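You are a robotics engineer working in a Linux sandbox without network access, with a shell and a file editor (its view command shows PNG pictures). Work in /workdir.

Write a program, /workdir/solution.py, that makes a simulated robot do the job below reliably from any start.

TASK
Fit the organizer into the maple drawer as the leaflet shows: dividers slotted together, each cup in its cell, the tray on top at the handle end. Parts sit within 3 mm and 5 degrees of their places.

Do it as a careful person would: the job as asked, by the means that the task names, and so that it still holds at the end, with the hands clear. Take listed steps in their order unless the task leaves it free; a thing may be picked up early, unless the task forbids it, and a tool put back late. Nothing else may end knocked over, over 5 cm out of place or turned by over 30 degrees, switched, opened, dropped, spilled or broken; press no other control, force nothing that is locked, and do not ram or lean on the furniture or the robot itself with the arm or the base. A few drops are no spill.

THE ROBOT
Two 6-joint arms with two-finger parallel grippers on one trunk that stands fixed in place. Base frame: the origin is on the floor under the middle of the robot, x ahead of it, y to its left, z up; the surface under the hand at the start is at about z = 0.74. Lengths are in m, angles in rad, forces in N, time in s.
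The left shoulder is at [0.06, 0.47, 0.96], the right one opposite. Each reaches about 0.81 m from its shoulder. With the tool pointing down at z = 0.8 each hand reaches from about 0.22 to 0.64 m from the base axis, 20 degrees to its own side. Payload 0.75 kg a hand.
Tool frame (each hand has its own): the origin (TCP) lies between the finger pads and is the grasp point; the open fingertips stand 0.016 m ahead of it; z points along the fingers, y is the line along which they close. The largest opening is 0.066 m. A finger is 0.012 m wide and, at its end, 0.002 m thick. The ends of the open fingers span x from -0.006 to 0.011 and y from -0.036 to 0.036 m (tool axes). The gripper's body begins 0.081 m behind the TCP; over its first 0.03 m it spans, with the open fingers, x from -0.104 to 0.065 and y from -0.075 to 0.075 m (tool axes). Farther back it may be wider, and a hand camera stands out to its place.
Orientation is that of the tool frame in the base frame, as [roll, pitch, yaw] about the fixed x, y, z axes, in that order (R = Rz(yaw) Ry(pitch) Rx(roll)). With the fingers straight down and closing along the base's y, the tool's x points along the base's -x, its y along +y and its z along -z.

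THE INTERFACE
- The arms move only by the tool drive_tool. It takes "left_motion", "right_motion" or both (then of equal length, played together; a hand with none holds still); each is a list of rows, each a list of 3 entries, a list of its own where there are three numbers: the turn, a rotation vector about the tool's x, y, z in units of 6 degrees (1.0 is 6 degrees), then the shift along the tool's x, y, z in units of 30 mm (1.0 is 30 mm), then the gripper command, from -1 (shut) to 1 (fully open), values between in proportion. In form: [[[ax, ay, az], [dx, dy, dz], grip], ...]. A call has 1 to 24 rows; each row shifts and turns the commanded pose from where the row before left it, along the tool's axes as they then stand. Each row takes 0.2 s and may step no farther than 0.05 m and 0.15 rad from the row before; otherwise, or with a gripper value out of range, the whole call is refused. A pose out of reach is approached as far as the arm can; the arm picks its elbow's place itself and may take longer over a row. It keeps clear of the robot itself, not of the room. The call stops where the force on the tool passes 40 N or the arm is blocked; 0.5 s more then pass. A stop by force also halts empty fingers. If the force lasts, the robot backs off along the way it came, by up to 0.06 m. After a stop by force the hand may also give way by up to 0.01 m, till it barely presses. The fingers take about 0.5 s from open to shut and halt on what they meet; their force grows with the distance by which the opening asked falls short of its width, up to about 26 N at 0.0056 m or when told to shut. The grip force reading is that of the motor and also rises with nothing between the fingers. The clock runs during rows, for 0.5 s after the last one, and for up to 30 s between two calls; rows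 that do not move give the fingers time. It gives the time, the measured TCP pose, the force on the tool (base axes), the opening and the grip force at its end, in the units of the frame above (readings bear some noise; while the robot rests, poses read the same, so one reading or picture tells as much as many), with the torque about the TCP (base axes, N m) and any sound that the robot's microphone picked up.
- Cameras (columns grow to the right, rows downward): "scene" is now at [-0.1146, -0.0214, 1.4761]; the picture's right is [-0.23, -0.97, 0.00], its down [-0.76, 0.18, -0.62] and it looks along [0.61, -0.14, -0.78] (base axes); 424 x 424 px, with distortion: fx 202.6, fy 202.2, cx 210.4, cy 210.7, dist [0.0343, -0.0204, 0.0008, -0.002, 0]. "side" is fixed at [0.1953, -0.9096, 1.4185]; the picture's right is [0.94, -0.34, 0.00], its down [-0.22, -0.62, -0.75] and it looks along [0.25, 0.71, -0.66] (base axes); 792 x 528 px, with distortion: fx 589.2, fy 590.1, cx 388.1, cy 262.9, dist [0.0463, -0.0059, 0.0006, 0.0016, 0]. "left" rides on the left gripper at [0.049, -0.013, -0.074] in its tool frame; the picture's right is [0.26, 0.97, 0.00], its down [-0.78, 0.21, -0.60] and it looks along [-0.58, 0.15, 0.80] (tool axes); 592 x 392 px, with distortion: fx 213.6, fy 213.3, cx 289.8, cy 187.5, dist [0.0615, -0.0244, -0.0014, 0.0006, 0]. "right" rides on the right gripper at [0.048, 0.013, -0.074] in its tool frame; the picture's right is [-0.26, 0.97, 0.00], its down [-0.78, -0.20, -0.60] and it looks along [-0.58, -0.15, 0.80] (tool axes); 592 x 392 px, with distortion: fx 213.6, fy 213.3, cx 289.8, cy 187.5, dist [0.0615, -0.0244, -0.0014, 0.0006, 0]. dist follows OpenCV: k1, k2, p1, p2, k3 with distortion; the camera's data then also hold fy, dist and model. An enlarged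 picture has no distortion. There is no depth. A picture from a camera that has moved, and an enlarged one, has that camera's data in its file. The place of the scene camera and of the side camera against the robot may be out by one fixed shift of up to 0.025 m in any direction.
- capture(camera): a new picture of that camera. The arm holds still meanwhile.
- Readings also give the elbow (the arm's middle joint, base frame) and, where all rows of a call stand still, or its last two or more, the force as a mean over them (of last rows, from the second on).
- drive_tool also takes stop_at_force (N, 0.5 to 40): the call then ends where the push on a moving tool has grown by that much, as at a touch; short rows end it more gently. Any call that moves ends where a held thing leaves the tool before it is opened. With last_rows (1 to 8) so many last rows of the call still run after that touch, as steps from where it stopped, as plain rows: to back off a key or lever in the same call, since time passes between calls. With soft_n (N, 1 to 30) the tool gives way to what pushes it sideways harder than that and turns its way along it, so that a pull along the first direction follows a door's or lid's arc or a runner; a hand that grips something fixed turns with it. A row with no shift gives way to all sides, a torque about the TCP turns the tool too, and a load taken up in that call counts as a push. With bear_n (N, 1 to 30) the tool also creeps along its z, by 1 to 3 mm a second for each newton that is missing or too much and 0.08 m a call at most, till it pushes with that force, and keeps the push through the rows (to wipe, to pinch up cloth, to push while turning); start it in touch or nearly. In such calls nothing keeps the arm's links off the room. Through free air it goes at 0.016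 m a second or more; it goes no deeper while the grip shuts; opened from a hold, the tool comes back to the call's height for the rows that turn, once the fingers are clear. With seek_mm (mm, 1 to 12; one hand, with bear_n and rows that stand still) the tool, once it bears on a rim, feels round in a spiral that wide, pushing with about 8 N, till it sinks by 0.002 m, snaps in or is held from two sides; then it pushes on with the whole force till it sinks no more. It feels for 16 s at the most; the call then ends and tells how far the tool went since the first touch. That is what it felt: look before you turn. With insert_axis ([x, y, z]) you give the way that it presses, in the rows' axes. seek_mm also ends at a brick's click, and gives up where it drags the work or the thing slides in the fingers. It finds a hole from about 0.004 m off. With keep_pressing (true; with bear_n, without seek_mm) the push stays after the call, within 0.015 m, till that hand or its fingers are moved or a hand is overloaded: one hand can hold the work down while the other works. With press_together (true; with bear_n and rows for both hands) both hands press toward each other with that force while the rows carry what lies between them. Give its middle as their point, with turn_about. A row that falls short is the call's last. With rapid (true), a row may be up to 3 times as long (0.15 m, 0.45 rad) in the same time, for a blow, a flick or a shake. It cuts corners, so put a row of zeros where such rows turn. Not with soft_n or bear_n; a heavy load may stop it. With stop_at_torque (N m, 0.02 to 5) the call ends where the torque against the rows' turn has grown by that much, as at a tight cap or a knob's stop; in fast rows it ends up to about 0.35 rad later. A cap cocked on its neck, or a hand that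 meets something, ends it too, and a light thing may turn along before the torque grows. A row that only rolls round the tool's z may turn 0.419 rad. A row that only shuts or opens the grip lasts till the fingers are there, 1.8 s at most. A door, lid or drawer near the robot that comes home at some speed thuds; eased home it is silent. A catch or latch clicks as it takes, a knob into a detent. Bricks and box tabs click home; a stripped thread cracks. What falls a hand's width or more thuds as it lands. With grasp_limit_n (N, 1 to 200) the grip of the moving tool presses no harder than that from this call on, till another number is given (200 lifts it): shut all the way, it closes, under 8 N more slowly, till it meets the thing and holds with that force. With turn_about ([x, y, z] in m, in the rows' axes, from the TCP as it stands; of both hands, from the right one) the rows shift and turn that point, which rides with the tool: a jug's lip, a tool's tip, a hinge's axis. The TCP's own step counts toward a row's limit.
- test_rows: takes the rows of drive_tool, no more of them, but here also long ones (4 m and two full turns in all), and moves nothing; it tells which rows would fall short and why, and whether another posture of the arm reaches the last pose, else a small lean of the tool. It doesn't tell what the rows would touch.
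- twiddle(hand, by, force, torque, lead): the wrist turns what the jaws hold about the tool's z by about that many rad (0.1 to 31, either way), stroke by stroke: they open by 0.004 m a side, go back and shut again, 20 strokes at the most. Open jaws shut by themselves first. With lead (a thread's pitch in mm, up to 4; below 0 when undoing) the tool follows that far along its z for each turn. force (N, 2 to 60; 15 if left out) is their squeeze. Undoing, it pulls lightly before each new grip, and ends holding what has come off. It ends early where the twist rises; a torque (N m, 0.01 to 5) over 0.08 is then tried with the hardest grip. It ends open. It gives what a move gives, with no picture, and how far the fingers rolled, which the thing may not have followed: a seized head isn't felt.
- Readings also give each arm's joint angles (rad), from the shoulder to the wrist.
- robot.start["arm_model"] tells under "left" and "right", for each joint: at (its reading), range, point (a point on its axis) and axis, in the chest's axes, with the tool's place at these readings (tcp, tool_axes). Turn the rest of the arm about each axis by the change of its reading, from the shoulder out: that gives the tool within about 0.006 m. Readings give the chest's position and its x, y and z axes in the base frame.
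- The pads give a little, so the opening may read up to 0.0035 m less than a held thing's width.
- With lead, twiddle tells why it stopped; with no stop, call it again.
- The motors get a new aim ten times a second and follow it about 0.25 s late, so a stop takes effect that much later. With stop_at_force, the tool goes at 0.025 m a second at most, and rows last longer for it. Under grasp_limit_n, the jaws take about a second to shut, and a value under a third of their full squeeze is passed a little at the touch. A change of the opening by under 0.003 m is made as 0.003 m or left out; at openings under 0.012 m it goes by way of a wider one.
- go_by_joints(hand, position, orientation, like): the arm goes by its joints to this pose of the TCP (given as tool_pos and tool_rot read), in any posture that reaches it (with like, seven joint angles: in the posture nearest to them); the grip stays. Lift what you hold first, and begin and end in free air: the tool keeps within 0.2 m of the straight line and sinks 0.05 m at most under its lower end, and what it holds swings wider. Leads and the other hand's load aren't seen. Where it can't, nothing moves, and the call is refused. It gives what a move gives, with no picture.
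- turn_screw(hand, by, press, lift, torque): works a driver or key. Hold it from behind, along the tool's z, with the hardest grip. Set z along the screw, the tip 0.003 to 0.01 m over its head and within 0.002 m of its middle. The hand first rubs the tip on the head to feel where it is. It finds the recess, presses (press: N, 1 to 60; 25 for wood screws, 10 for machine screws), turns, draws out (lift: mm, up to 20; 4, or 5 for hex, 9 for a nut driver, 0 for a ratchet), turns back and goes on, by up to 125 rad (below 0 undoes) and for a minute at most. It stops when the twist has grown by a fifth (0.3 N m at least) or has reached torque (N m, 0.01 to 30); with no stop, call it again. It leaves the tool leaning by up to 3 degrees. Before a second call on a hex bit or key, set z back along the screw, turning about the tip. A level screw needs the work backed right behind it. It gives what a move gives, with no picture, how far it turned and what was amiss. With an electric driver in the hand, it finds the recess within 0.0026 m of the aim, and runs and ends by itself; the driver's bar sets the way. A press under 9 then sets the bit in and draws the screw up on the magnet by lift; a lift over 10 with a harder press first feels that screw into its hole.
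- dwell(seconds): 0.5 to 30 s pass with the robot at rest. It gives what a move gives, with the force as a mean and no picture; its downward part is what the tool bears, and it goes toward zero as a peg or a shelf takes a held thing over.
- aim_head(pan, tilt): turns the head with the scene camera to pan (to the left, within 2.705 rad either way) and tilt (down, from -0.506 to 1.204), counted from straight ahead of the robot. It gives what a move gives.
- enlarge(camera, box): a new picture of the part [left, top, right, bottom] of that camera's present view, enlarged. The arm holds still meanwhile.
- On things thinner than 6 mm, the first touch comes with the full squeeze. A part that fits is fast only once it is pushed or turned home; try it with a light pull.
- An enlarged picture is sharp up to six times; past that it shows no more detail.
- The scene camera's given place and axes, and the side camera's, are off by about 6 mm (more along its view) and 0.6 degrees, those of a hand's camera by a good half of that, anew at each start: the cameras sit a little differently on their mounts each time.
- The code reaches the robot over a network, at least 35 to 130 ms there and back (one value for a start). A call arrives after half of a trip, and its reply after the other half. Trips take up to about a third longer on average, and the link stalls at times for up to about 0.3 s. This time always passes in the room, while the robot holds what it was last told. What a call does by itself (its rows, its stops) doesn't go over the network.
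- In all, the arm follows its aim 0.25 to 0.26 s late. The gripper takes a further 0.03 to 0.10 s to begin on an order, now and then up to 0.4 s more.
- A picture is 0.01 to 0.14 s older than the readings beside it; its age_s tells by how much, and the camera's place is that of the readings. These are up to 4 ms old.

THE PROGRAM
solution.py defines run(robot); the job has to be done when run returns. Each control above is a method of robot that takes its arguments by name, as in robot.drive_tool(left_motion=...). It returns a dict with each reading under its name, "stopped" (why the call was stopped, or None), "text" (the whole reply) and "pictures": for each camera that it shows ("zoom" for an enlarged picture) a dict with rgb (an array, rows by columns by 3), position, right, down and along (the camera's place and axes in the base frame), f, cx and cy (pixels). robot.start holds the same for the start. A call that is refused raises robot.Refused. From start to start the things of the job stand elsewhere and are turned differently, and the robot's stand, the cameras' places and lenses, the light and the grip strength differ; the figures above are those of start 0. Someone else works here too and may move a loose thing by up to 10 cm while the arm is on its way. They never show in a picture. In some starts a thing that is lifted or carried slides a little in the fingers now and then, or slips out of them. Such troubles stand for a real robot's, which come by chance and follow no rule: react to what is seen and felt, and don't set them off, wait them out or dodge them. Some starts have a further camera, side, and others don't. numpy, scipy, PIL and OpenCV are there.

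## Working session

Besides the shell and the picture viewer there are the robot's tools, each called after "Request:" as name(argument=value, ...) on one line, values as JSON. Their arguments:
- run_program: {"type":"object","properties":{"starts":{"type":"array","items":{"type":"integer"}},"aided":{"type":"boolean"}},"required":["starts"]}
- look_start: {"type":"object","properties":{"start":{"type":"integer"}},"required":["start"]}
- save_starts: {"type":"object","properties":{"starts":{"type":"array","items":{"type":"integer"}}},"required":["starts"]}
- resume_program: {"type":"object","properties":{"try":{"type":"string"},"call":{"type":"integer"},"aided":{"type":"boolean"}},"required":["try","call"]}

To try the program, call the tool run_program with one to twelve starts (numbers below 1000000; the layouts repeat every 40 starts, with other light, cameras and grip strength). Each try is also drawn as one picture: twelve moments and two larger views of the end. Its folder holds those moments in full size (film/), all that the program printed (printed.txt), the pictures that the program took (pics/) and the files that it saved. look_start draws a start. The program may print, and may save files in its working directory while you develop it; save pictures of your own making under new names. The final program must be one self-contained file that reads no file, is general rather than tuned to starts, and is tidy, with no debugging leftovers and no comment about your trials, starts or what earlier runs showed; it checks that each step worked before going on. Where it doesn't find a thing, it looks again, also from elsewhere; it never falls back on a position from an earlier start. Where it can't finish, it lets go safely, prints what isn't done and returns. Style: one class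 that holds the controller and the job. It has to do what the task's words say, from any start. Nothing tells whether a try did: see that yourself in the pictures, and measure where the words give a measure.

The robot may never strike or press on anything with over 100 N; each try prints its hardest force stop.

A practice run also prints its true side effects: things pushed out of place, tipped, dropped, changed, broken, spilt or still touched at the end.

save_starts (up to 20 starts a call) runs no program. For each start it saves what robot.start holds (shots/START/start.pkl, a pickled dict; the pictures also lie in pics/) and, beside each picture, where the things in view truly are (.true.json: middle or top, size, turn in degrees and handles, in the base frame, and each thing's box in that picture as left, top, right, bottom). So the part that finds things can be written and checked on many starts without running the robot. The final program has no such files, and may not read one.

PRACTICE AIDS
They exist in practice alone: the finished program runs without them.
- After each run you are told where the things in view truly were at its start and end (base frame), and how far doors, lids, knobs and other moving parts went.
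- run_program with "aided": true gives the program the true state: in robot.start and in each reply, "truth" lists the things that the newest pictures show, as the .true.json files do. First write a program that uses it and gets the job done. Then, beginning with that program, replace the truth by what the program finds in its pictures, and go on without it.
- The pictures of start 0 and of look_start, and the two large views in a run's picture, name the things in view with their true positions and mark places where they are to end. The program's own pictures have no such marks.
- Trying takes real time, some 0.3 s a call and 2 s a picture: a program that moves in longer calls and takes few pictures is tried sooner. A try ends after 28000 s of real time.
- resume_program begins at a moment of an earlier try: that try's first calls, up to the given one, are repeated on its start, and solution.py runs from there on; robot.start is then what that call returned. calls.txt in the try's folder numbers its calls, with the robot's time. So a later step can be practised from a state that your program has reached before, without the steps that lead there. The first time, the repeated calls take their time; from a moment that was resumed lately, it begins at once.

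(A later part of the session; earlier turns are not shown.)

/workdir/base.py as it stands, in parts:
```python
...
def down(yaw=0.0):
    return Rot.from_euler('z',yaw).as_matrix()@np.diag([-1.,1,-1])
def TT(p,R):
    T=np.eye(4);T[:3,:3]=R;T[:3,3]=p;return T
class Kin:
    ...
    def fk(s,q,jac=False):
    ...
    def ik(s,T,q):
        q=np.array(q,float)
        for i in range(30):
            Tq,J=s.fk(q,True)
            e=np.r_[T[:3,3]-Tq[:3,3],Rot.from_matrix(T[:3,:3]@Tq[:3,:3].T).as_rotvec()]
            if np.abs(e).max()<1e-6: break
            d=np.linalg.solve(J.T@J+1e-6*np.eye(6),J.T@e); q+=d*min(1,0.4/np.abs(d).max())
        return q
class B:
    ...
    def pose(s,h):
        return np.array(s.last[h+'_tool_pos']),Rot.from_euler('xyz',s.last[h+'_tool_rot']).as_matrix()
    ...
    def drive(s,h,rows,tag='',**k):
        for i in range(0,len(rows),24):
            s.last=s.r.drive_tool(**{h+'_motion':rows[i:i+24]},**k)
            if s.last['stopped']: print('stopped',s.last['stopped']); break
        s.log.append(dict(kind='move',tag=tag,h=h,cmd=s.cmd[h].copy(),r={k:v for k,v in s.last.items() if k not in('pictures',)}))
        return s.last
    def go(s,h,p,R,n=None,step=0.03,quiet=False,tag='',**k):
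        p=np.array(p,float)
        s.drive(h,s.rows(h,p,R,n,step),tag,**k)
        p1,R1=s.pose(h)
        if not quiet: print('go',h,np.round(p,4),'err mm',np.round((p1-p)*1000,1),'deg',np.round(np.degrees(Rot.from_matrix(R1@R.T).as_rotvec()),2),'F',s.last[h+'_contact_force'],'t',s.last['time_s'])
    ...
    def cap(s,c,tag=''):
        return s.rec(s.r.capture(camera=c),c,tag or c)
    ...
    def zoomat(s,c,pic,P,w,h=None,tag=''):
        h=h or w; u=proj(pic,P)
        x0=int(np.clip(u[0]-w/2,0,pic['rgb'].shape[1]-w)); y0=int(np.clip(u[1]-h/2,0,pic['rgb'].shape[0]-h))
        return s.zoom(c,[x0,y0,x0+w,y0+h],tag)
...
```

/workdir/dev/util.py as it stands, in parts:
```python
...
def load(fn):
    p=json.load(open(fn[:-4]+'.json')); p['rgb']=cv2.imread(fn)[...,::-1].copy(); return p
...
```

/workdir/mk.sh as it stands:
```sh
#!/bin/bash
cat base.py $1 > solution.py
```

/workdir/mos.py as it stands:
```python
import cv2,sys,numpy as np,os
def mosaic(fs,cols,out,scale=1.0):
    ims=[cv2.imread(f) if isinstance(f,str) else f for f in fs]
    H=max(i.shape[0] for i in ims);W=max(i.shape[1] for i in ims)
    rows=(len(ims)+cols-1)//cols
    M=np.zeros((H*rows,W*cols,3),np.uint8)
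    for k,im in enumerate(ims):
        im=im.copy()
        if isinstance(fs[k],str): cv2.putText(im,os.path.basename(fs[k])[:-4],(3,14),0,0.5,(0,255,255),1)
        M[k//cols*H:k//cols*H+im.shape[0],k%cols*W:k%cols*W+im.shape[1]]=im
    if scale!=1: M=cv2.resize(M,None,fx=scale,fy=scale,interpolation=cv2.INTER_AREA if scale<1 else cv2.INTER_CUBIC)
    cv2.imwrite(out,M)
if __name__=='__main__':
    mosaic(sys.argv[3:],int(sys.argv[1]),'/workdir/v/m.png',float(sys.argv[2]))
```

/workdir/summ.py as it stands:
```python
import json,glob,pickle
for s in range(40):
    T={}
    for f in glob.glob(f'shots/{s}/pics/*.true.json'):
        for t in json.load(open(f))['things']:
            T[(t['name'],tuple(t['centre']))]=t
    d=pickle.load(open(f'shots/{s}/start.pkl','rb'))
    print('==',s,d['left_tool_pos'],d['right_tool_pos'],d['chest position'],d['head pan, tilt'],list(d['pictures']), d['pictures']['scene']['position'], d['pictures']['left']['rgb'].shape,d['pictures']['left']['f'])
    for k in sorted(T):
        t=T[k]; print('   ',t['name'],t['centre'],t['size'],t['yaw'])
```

View /workdir/v/m16.png

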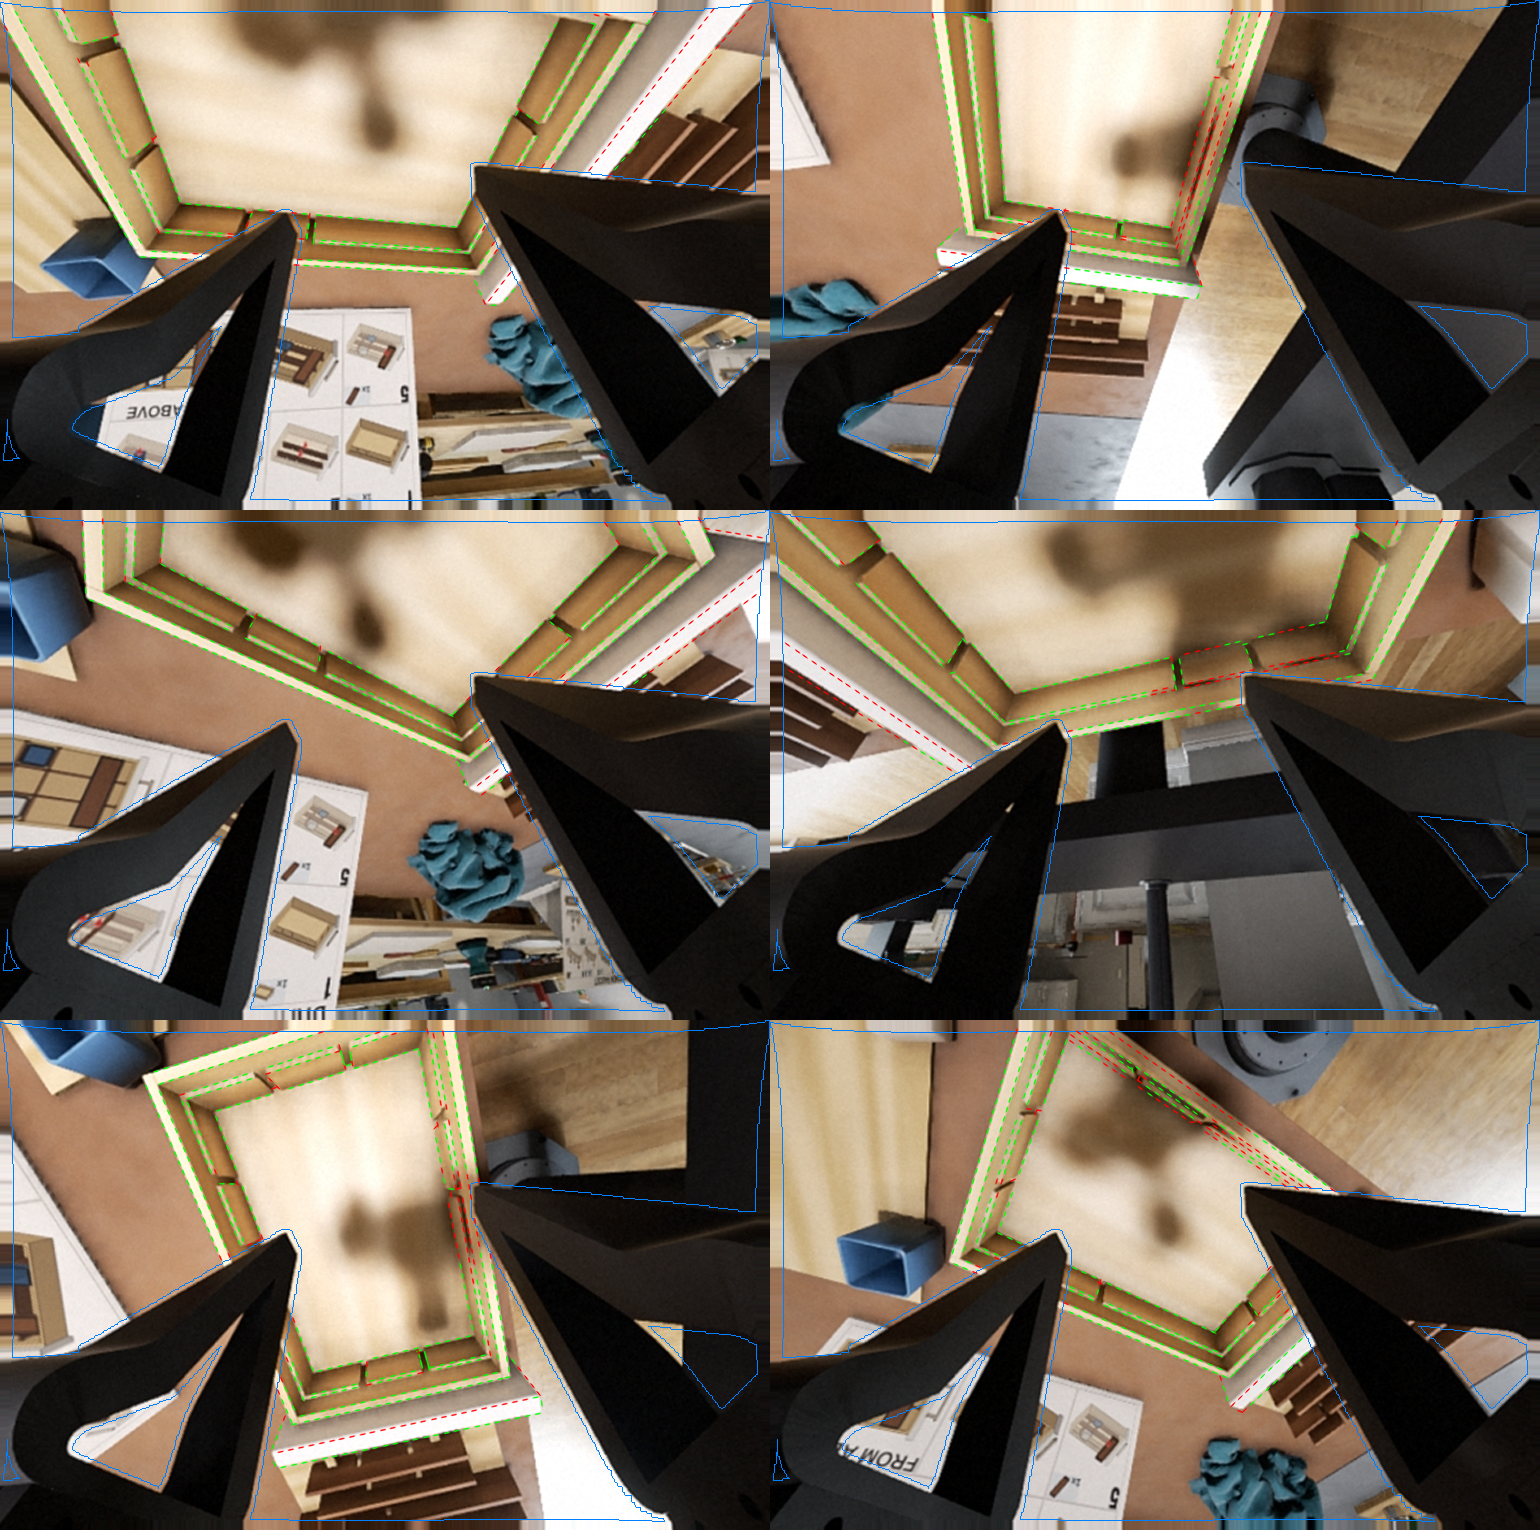

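```bash
cd /workdir && tail -27 runs/008_start16/printed.txt | cut -c1-170; python3 - <<'E'
import sys; sys.path.insert(0,'/workdir')
import pickle,numpy as np
from base import *
for s in (0,16):
    L=pickle.load(open(f'runs/008_start{s}/log.pkl','rb'))
    k=Kin(L['start']['arm_model']['right'],np.array(L['start']['chest position']))
    prev=None
    for l in L['log']:
        if l['kind']=='move' and l['h']=='right' and l['tag']=='pose' and s==16:
            q=np.array(l['r']['right_joint angles'])[[0,1,3,4,5,6]]
            qc=k.ik(l['cmd'],q); qr=k.ik(TT(l['r']['right_tool_pos'],Rot.from_euler('xyz',l['r']['right_tool_rot']).as_matrix()),q)
            if prev is not None: print(np.round((qc-qr)*1000),np.round(qc-prev,2),np.round(qr,2))
            prev=qc
E
sed -n 1,12p runs/008_start16/calls.txt
```

```text
go left [0.3  0.55 1.05] err mm [-1.9 -2.8 -6. ] deg [-1.41  0.23 -0.02] F [-4.1, -1.5, -3.1] t 3.8
5 [-2.  17.9 -1.4  8.3  3.7 -6.2] [-3. 19. -3.  9.  5. -6.] [7.1, 5.3, -0.7] [0.03, -0.11, 0.1]
10 [ 8.8 18.8 -0.9  8.4 11.3  5.7] [ 8. 19. -3.  9. 12.  4.] [4.1, 3.9, 1.2] [0.0, -0.06, 0.07]
15 [12.8 18.1  7.1 13.2 16.7  8.3] [13. 19.  6. 14. 19.  8.] [4.0, 2.5, 1.7] [-0.12, 0.03, 0.1]
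20 [15.5 18.7 13.8 18.  16.8 16.6] [15. 19. 11. 17. 19. 16.] [3.2, 2.6, 2.2] [-0.03, -0.03, 0.1]
25 [19.6 22.8 17.3 23.7 25.8 19.3] [20. 24. 14. 23. 28. 20.] [-1.2, -1.3, 2.2] [0.01, -0.12, 0.09]
30 [25.7 29.  16.6 25.5 34.5 23.2] [25. 29. 16. 26. 35. 22.] [-0.4, -1.2, 1.7] [0.03, -0.1, 0.09]
25 [25.7 29.3 17.7 26.  29.1 22.9] [25. 31. 16. 26. 31. 23.] [2.0, 2.1, 1.2] [-0.03, 0.1, -0.02]
20 [25.7 29.1 16.8 20.5 29.7 20.5] [25. 29. 16. 21. 31. 22.] [-3.4, -1.4, -1.1] [-0.05, 0.05, -0.07]
15 [19.4 29.2 17.2 17.8 21.  14.7] [20. 29. 16. 17. 22. 16.] [-2.2, -0.8, -1.5] [-0.05, 0.12, -0.05]
10 [16.1 29.5 16.  13.3 14.4 12.6] [16. 29. 16. 12. 15. 13.] [-1.5, -0.9, -3.7] [0.03, 0.04, -0.07]
5 [ 9.2 28.7  4.8  7.8 16.8  7.4] [ 9. 29.  4.  7. 19.  8.] [0.1, 1.8, -3.9] [-0.04, 0.08, -0.1]
0 [ 3.1 22.2  3.7  5.1  3.   2. ] [ 4. 22.  4.  5.  5.  4.] [2.0, 1.7, -3.0] [0.0, 0.12, -0.07]
-5 [ 3.  16.7  3.1 -6.4 -1.5  4.4] [ 2. 17.  2. -5. -0.  4.] [-0.7, 0.1, -4.3] [0.02, 0.12, -0.07]
-10 [-2.8 11.9 -2.5 -7.5 -6.4 -3. ] [-3. 12. -3. -9. -7. -3.] [-0.9, -0.1, -4.7] [-0.01, 0.11, -0.11]
-15 [ -8.    4.5  -7.  -10.3 -11.1  -9.2] [ -8.   5.  -8. -10. -11.  -8.] [0.0, 1.7, -3.7] [-0.03, 0.09, -0.11]
-20 [-11.5   1.9 -14.4 -18.2 -11.3 -10.2] [-12.   1. -15. -17. -11. -10.] [0.1, 0.9, -3.4] [0.06, 0.06, -0.09]
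-25 [-20.5  -3.9 -15.4 -19.6 -21.1 -18.4] [-22.  -2. -19. -19. -18. -19.] [-0.6, 0.2, -4.2] [0.01, 0.12, -0.08]
-30 [-23.2  -4.  -30.7 -27.4 -19.4 -27.5] [-24.  -4. -31. -28. -20. -27.] [-1.0, 0.7, -3.8] [0.05, 0.01, -0.03]
-25 [-24.1  -6.1 -29.5 -20.6 -26.5 -28.4] [-24.  -4. -33. -21. -23. -27.] [9.5, 6.6, -0.2] [-0.12, 0.02, -0.02]
-20 [-23.7  -5.9 -27.1 -17.1 -19.4 -27.4] [-24.  -6. -28. -16. -20. -27.] [6.8, 5.0, -0.2] [0.01, -0.11, 0.03]
-15 [-18.5  -6.1 -20.  -14.8 -16.6 -21.1] [-18.  -6. -22. -16. -14. -22.] [4.8, 2.6, 0.1] [0.07, -0.07, 0.07]
-10 [-15.6  -6.3 -16.5 -11.  -11.2 -20.6] [-15.  -6. -19. -12.  -7. -20.] [3.4, 2.1, 1.2] [-0.02, -0.12, 0.09]
-5 [ -8.6  -5.2 -10.9  -7.9  -6.2  -6.6] [-10.  -6. -10.  -7.  -7.  -8.] [1.1, 0.7, 1.5] [-0.01, -0.13, 0.03]
0 [-7.  -5.7 -3.2  1.8 -7.  -9.1] [-6. -4. -5.  2. -4. -8.] [0.7, 0.1, 2.5] [0.01, -0.1, 0.02]
5 [ 0.6  2.1 -0.6  4.5  1.1 -1.4] [-1.  3. -1.  5.  1. -3.] [0.4, -0.7, 2.7] [0.01, -0.12, 0.08]
10 [8.  9.9 2.4 8.9 4.9 4.7] [ 8. 10.  2.  9.  5.  4.] [1.7, 0.9, 3.0] [0.02, -0.09, 0.07]
[  4.  -9.  15.   1. -14.  -9.] [ 0.06  0.27 -0.64 -0.06  0.6  -1.55] [ 0.81  0.78  0.64 -0.13  1.78 -1.2 ]
[  1. -31.  24.  -5. -16.  12.] [-0.25 -0.19  0.44  0.17 -0.49  0.98] [ 0.57  0.61  1.07  0.05  1.28 -0.25]
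[ 6.  1.  1.  2.  2. -7.] [ 0.03  0.35 -0.5   0.11  0.57 -2.26] [ 0.59  0.93  0.6   0.16  1.83 -2.49]
[  1. -34.  22.   1.  -6.  10.] [ 0.17 -0.11  0.05 -0.44  0.11  1.68] [ 0.76  0.85  0.62 -0.28  1.96 -0.84]
[ -5. -21.  10.   2.  -7.   6.] [-0.13 -0.31  0.5   0.27 -0.36  0.7 ] [ 0.64  0.53  1.14 -0.02  1.6  -0.13]
[-6. -3. 10. -1. -2.  7.] [-0.26  0.01  0.1   0.37 -0.41  2.12] [0.38 0.53 1.24 0.36 1.19 1.99]
[  3. -27.  -3.  -6.  -4.   3.] [ 0.05 -0.05 -0.04 -0.2   0.09  0.46] [0.43 0.5  1.21 0.16 1.27 2.45]
[  6. -19.   3.  -3.   0.  -1.] [ 0.15 -0.07  0.11 -0.06  0.1  -3.53] [ 0.57  0.43  1.31  0.09  1.37 -1.07]
[ -4.   9. -16.   5.  -0.  -6.] [ 0.13  0.12 -0.05  0.05 -0.08 -0.07] [ 0.71  0.52  1.28  0.14  1.29 -1.14]
[ -2. -26.  10.  -9.  -6.  12.] [-0.04 -0.1   0.06 -0.24 -0.09  1.59] [ 0.67  0.45  1.31 -0.09  1.21  0.44]
[-3. -0. -8. -3.  3. -2.] [-0.13  0.16 -0.3   0.05  0.36 -1.5 ] [ 0.54  0.59  1.02 -0.04  1.56 -1.05]
[  6. -11.  18.  -0. -19.  11.] [ 0.12  0.28 -0.42  0.04  0.12  3.16] [0.65 0.88 0.57 0.   1.7  2.1 ]
[  3. -35.  28.  -1. -10.  -4.] [ 0.02 -0.04  0.12 -0.2   0.24 -2.67] [ 0.67  0.87  0.68 -0.19  1.93 -0.56]
[  4. -23.   8.  -2.  -7.  14.] [ 0.15 -0.15  0.28  0.03 -0.58  1.48] [ 0.82  0.7   0.98 -0.17  1.35  0.91]
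[ -5. -29.  19.  -6.  -8.  -4.] [-0.26 -0.11  0.15 -0.01  0.09 -2.53] [ 0.57  0.6   1.12 -0.17  1.44 -1.61]
[  6.  -3.   5.   3. -11.  10.] [ 0.2   0.1  -0.18  0.23  0.02  4.13] [0.76 0.67 0.95 0.05 1.46 2.51]
[ -4. -25.  10.   1.  -5.  -6.] [-0.22 -0.06  0.19  0.01 -0.04 -4.34] [ 0.55  0.63  1.14  0.06  1.41 -1.81]
[ 8. -4. -4.  4. -1.  9.] [ 0.12  0.02 -0.2   0.08  0.13  0.43] [ 0.66  0.63  0.96  0.14  1.54 -1.4 ]
[  4. -40.  32.  -9. -15.   1.] [-0.04 -0.04  0.17 -0.13 -0.1  -0.19] [ 0.62  0.62  1.1   0.02  1.45 -1.58]
[  4. -16.  26.  -1. -16.  -1.] [ 0.1   0.33 -0.51 -0.21  0.14 -0.18] [ 0.72  0.93  0.6  -0.2   1.59 -1.75]
[ -3. -29.  16.   0.  -8.  11.] [-0.01 -0.33  0.55  0.2  -0.18  2.08] [ 0.72  0.61  1.16 -0.    1.4   0.31]
[-4. -0. -1. -1. -7. -6.] [-0.16  0.02 -0.19 -0.    0.18 -0.83] [ 0.56  0.6   0.99 -0.    1.57 -0.5 ]
[ -3. -29.  11.  -5.  -4.   9.] [-0.07 -0.05  0.24  0.42 -0.47  2.61] [0.48 0.58 1.22 0.41 1.1  2.1 ]
[ 3. -0. -4. -7.  2. -7.] [ 0.1   0.13 -0.17 -0.65  0.25 -3.9 ] [ 0.58  0.68  1.06 -0.23  1.34 -1.79]
[  7. -25.   8.   3.  -7.  11.] [ 0.01 -0.03  0.03  0.43 -0.14  1.01] [ 0.58  0.68  1.07  0.19  1.22 -0.79]
1 3.8 s drive_tool
2 5.3 s drive_tool
3 7.0 s drive_tool
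4 7.0 s capture
5 12.2 s drive_tool
6 12.3 s capture
7 15.7 s drive_tool
8 15.7 s capture
9 21.1 s drive_tool
10 23.4 s drive_tool
11 23.5 s capture
12 28.9 s drive_tool
```

```bash
cd /workdir && python3 summ.py | cut -c1-230 | head -60; python3 mos.py 4 1.1 $(for s in 0 3 7 14 19 22 31 37; do ls shots/$s/pics/*scene.png; done)
```

```text
== 0 [0.3459, 0.0667, 0.9725] [0.4311, -0.3597, 1.0432] [-0.0002, -0.0, 0.9599] [-0.227, 0.897] ['scene', 'right', 'left', 'side'] [-0.1146 -0.0214  1.4761] (392, 592, 3) 213.6
    blue organizer cup [0.581, -0.431, 0.776] [0.056, 0.056, 0.06] -43.0
    cross divider [0.483, 0.17, 0.766] [0.207, 0.006, 0.04] 19.0
    cross divider [0.496, 0.131, 0.766] [0.207, 0.006, 0.04] 19.0
    cup board [0.466, -0.5, 0.743] [0.17, 0.3, 0.006] -86.0
    divider board [0.476, 0.19, 0.75] [0.17, 0.3, 0.02] -71.0
    long divider [0.455, 0.249, 0.766] [0.307, 0.006, 0.04] 19.0
    long divider [0.469, 0.21, 0.766] [0.307, 0.006, 0.04] 19.0
    maple drawer case [0.449, -0.177, 0.79] [0.379, 0.25, 0.1] 90.0
    sliding top tray [0.469, -0.547, 0.757] [0.056, 0.206, 0.022] -86.0
    white organizer cup [0.344, -0.465, 0.776] [0.056, 0.056, 0.06] 14.0
== 1 [0.3458, 0.0722, 0.9975] [0.3404, -0.2423, 1.053] [0.0001, 0.0001, 0.9601] [-0.063, 0.969] ['scene', 'right', 'left', 'side'] [-0.1182 -0.0056  1.4695] (392, 592, 3) 213.6
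    blue organizer cup [0.581, -0.422, 0.776] [0.056, 0.056, 0.06] 55.0
    cross divider [0.443, 0.094, 0.766] [0.207, 0.006, 0.04] -1.0
    cross divider [0.444, 0.136, 0.766] [0.207, 0.006, 0.04] -1.0
    divider board [0.444, 0.157, 0.75] [0.17, 0.3, 0.02] -91.0
    long divider [0.445, 0.178, 0.766] [0.307, 0.006, 0.04] -1.0
    long divider [0.446, 0.22, 0.766] [0.307, 0.006, 0.04] -1.0
    maple drawer case [0.407, -0.165, 0.79] [0.379, 0.25, 0.1] -89.0
    sliding top tray [0.564, -0.546, 0.757] [0.056, 0.206, 0.022] -85.0
    white organizer cup [0.45, -0.414, 0.775] [0.056, 0.056, 0.06] 108.0
== 2 [0.3537, 0.2228, 1.0322] [0.3309, -0.1222, 1.0126] [0.0, -0.0, 0.9599] [-0.024, 0.752] ['scene', 'right', 'left', 'side'] [-0.1016 -0.0027  1.4908] (392, 592, 3) 213.6
    blue organizer cup [0.697, -0.342, 0.775] [0.056, 0.056, 0.06] -168.0
    cross divider [0.521, 0.22, 0.766] [0.207, 0.006, 0.04] -4.0
    cross divider [0.524, 0.262, 0.766] [0.207, 0.006, 0.04] -4.0
    cup board [0.54, -0.359, 0.743] [0.17, 0.3, 0.006] -89.0
    divider board [0.525, 0.283, 0.75] [0.17, 0.3, 0.02] -94.0
    long divider [0.526, 0.304, 0.766] [0.307, 0.006, 0.04] -4.0
    long divider [0.529, 0.346, 0.766] [0.307, 0.006, 0.04] -4.0
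    maple drawer case [0.554, -0.025, 0.79] [0.379, 0.25, 0.1] -92.0
    sliding top tray [0.615, -0.435, 0.757] [0.056, 0.206, 0.022] -98.0
    white organizer cup [0.522, -0.291, 0.776] [0.056, 0.056, 0.06] -39.0
== 3 [0.3402, 0.0926, 0.9724] [0.3622, -0.208, 1.0426] [-0.0001, 0.0001, 0.9598] [-0.176, 0.96] ['scene', 'right', 'left', 'side'] [-0.1187 -0.0157  1.4703] (392, 592, 3) 213.6
    blue organizer cup [0.604, -0.386, 0.776] [0.056, 0.056, 0.06] -29.0
    cross divider [0.532, 0.213, 0.766] [0.207, 0.006, 0.04] 9.0
    cross divider [0.539, 0.172, 0.766] [0.207, 0.006, 0.04] 9.0
    cup board [0.527, -0.456, 0.743] [0.17, 0.3, 0.006] -92.0
    divider board [0.529, 0.234, 0.75] [0.17, 0.3, 0.02] -81.0
    long divider [0.519, 0.296, 0.766] [0.307, 0.006, 0.04] 9.0
    long divider [0.526, 0.255, 0.766] [0.307, 0.006, 0.04] 9.0
    maple drawer case [0.528, -0.115, 0.79] [0.379, 0.25, 0.1] -95.0
    sliding top tray [0.496, -0.546, 0.756] [0.056, 0.206, 0.022] 92.0
    white organizer cup [0.439, -0.42, 0.776] [0.056, 0.056, 0.06] -41.0
== 4 [0.325, 0.1393, 1.0047] [0.3293, -0.127, 1.0028] [-0.0001, -0.0, 0.9599] [-0.056, 1.063] ['scene', 'right', 'left', 'side'] [-0.1265 -0.0045  1.4615] (392, 592, 3) 213.6
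    blue organizer cup [0.529, -0.296, 0.776] [0.056, 0.056, 0.06] 99.0
    cross divider [0.42, 0.275, 0.766] [0.207, 0.006, 0.04] 4.0
    cross divider [0.422, 0.233, 0.766] [0.207, 0.006, 0.04] 4.0
    cup board [0.414, -0.384, 0.743] [0.17, 0.3, 0.006] -86.0
    divider board [0.418, 0.296, 0.75] [0.17, 0.3, 0.02] -86.0
    long divider [0.414, 0.359, 0.766] [0.307, 0.006, 0.04] 4.0
    long divider [0.417, 0.317, 0.766] [0.307, 0.006, 0.04] 4.0
    maple drawer case [0.432, -0.019, 0.79] [0.379, 0.25, 0.1] -90.0
    sliding top tray [0.477, -0.437, 0.757] [0.056, 0.206, 0.022] 140.0
    white organizer cup [0.319, -0.347, 0.776] [0.056, 0.056, 0.06] 20.0
== 5 [0.3657, 0.2023, 1.0182] [0.2786, -0.0734, 1.0457] [-0.0, -0.0, 0.9601] [0.012, 0.775] ['scene', 'right', 'left', 'side'] [-1.0320e-01  1.2000e-03  1.4883e+00] (392, 592, 3) 213.6
    blue organizer cup [0.584, -0.349, 0.776] [0.056, 0.056, 0.06] 97.0
    cross divider [0.43, 0.316, 0.766] [0.207, 0.006, 0.04] 6.0
    cross divider [0.434, 0.275, 0.766] [0.207, 0.006, 0.04] 6.0
    divider board [0.427, 0.337, 0.75] [0.17, 0.3, 0.02] -84.0
    long divider [0.421, 0.4, 0.766] [0.307, 0.006, 0.04] 6.0Traceback (most recent call last):
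  File "/workdir/summ.py", line 8, in <module>
    print('==',s,d['left_tool_pos'],d['right_tool_pos'],d['chest position'],d['head pan, tilt'],list(d['pictures']), d['pictures']['scene']['position'], d['pictures']['left']['rgb'].shape,d['pictures']['left']['f'])
    ~~~~~^^^^^^^^^^^^^^^^^^^^^^^^^^^^^^^^^^^^^^^^^^^^^^^^^^^^^^^^^^^^^^^^^^^^^^^^^^^^^^^^^^^^^^^^^^^^^^^^^^^^^^^^^^^^^^^^^^^^^^^^^^^^^^^^^^^^^^^^^^^^^^^^^^^^^^^^^^^^^^^^^^^^^^^^^^^^^^^^^^^^^^^^^^^^^^^^^^^^^^^^^^^^^^
BrokenPipeError: [Errno 32] Broken pipe
```

View /workdir/v/m.png

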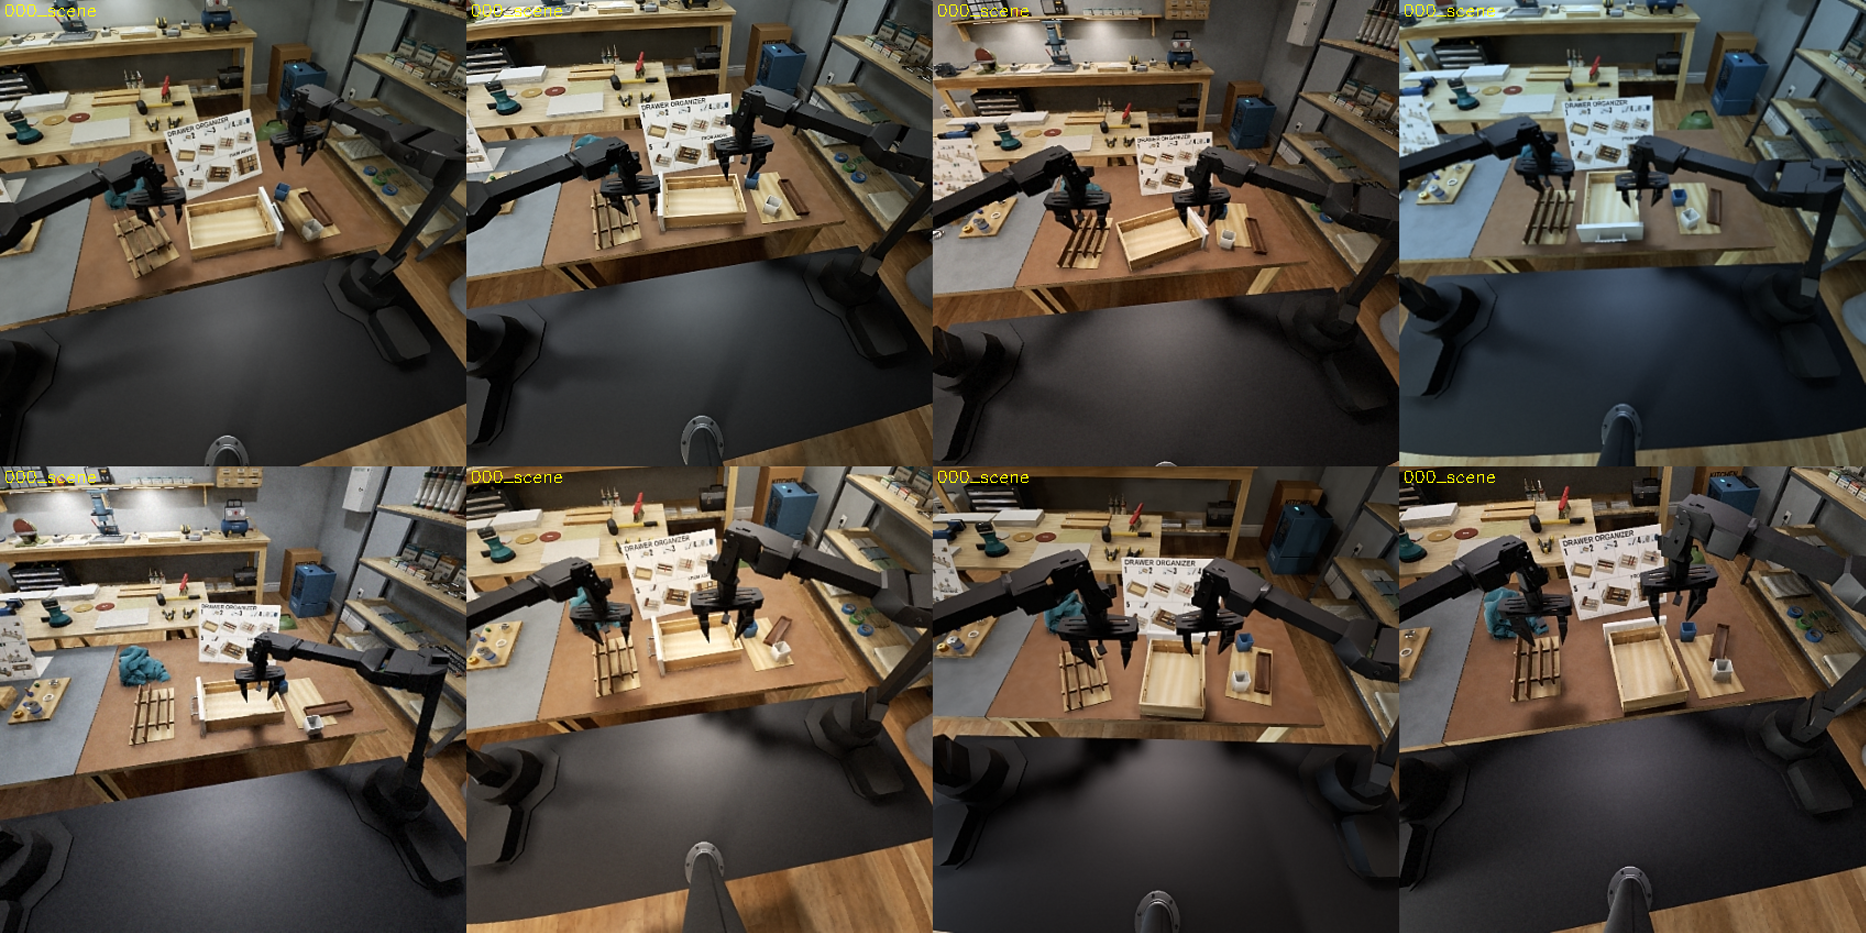

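```bash
cd /workdir && cat > e5.py <<'E'
def job(b,robot):
    T={}
    for t in robot.start['truth']: T.setdefault(t['name'],[]).append(t)
    def gq(h,q,n=None,tag=''):
        k=b.kin[h]
        q0=k.ik(b.cmd[h],b.q(h)); n=n or int(max(1,np.ceil(np.abs(q-q0).max()/0.07)))
        rows=[]
        for i in range(1,n+1):
            Tq=k.fk(q0+(q-q0)*i/n); rows+=b.rows(h,Tq[:3,3],Tq[:3,:3],step=0.045)
        b.drive(h,rows,tag)
    for h in ('left','right'):
        gq(h,np.array([-0.5,0.0,1.6,0,1.55,0.0]))
    b.last=robot.aim_head(pan=-0.12,tilt=0.85)
    sc=b.cap('scene')
    b.zoomat('scene',sc,[0.52,-0.08,0.76],290,tag='wide')
    for y in (0.3,-0.08,-0.45): b.zoomat('scene',sc,[0.5,y,0.76],128,tag='tile')
    d=T['maple drawer case'][0]
    if d['yaw']!=90: return
    h='right'; k=b.kin[h]
    q0=k.ik(TT([0.48,-0.12,0.92],down(0.8)),[.7,.5,1.2,0,1.4,0]); gq(h,q0)
    def show(tag):
        p,R=b.pose(h); qc=k.ik(b.cmd[h],q0)
        print(tag,b.last['time_s'],np.round((p-b.cmd[h][:3,3])*1000,1),np.round((k.ik(TT(p,R),q0)-qc)*1000,1),np.round((k.ik(TT(p,R),q0)-q0)*1000,1))
    show('arr')
    Z=[[0,0,0],[0,0,0],1]
    for i in range(4): b.last=robot.dwell(seconds=1); show('dwell')
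    for i in range(8): b.drive(h,[Z]); show('zero1')
    for i in range(4): b.drive(h,[Z]*10); show('zero10')
    for i in range(8):
        b.go(h,b.cmd[h][:3,3]+[0,0,0.0001*(-1)**i],b.cmd[h][:3,:3],quiet=True); show('tiny')
    for i in range(14):
        b.go(h,b.cmd[h][:3,3]+[0,0,-0.002],b.cmd[h][:3,:3],quiet=True); show('down2')
    for i in range(5):
        b.go(h,b.cmd[h][:3,3]+[0,0,-0.006],b.cmd[h][:3,:3],n=6,quiet=True); show('down6x1')
    for i in range(12):
        b.go(h,b.cmd[h][:3,3]+[0,0.001,0],b.cmd[h][:3,:3],quiet=True); show('y1')
    for i in range(4): b.drive(h,[Z]*3,soft_n=10); show('soft')
E
./mk.sh e5.py
```

```text
(no output)
```

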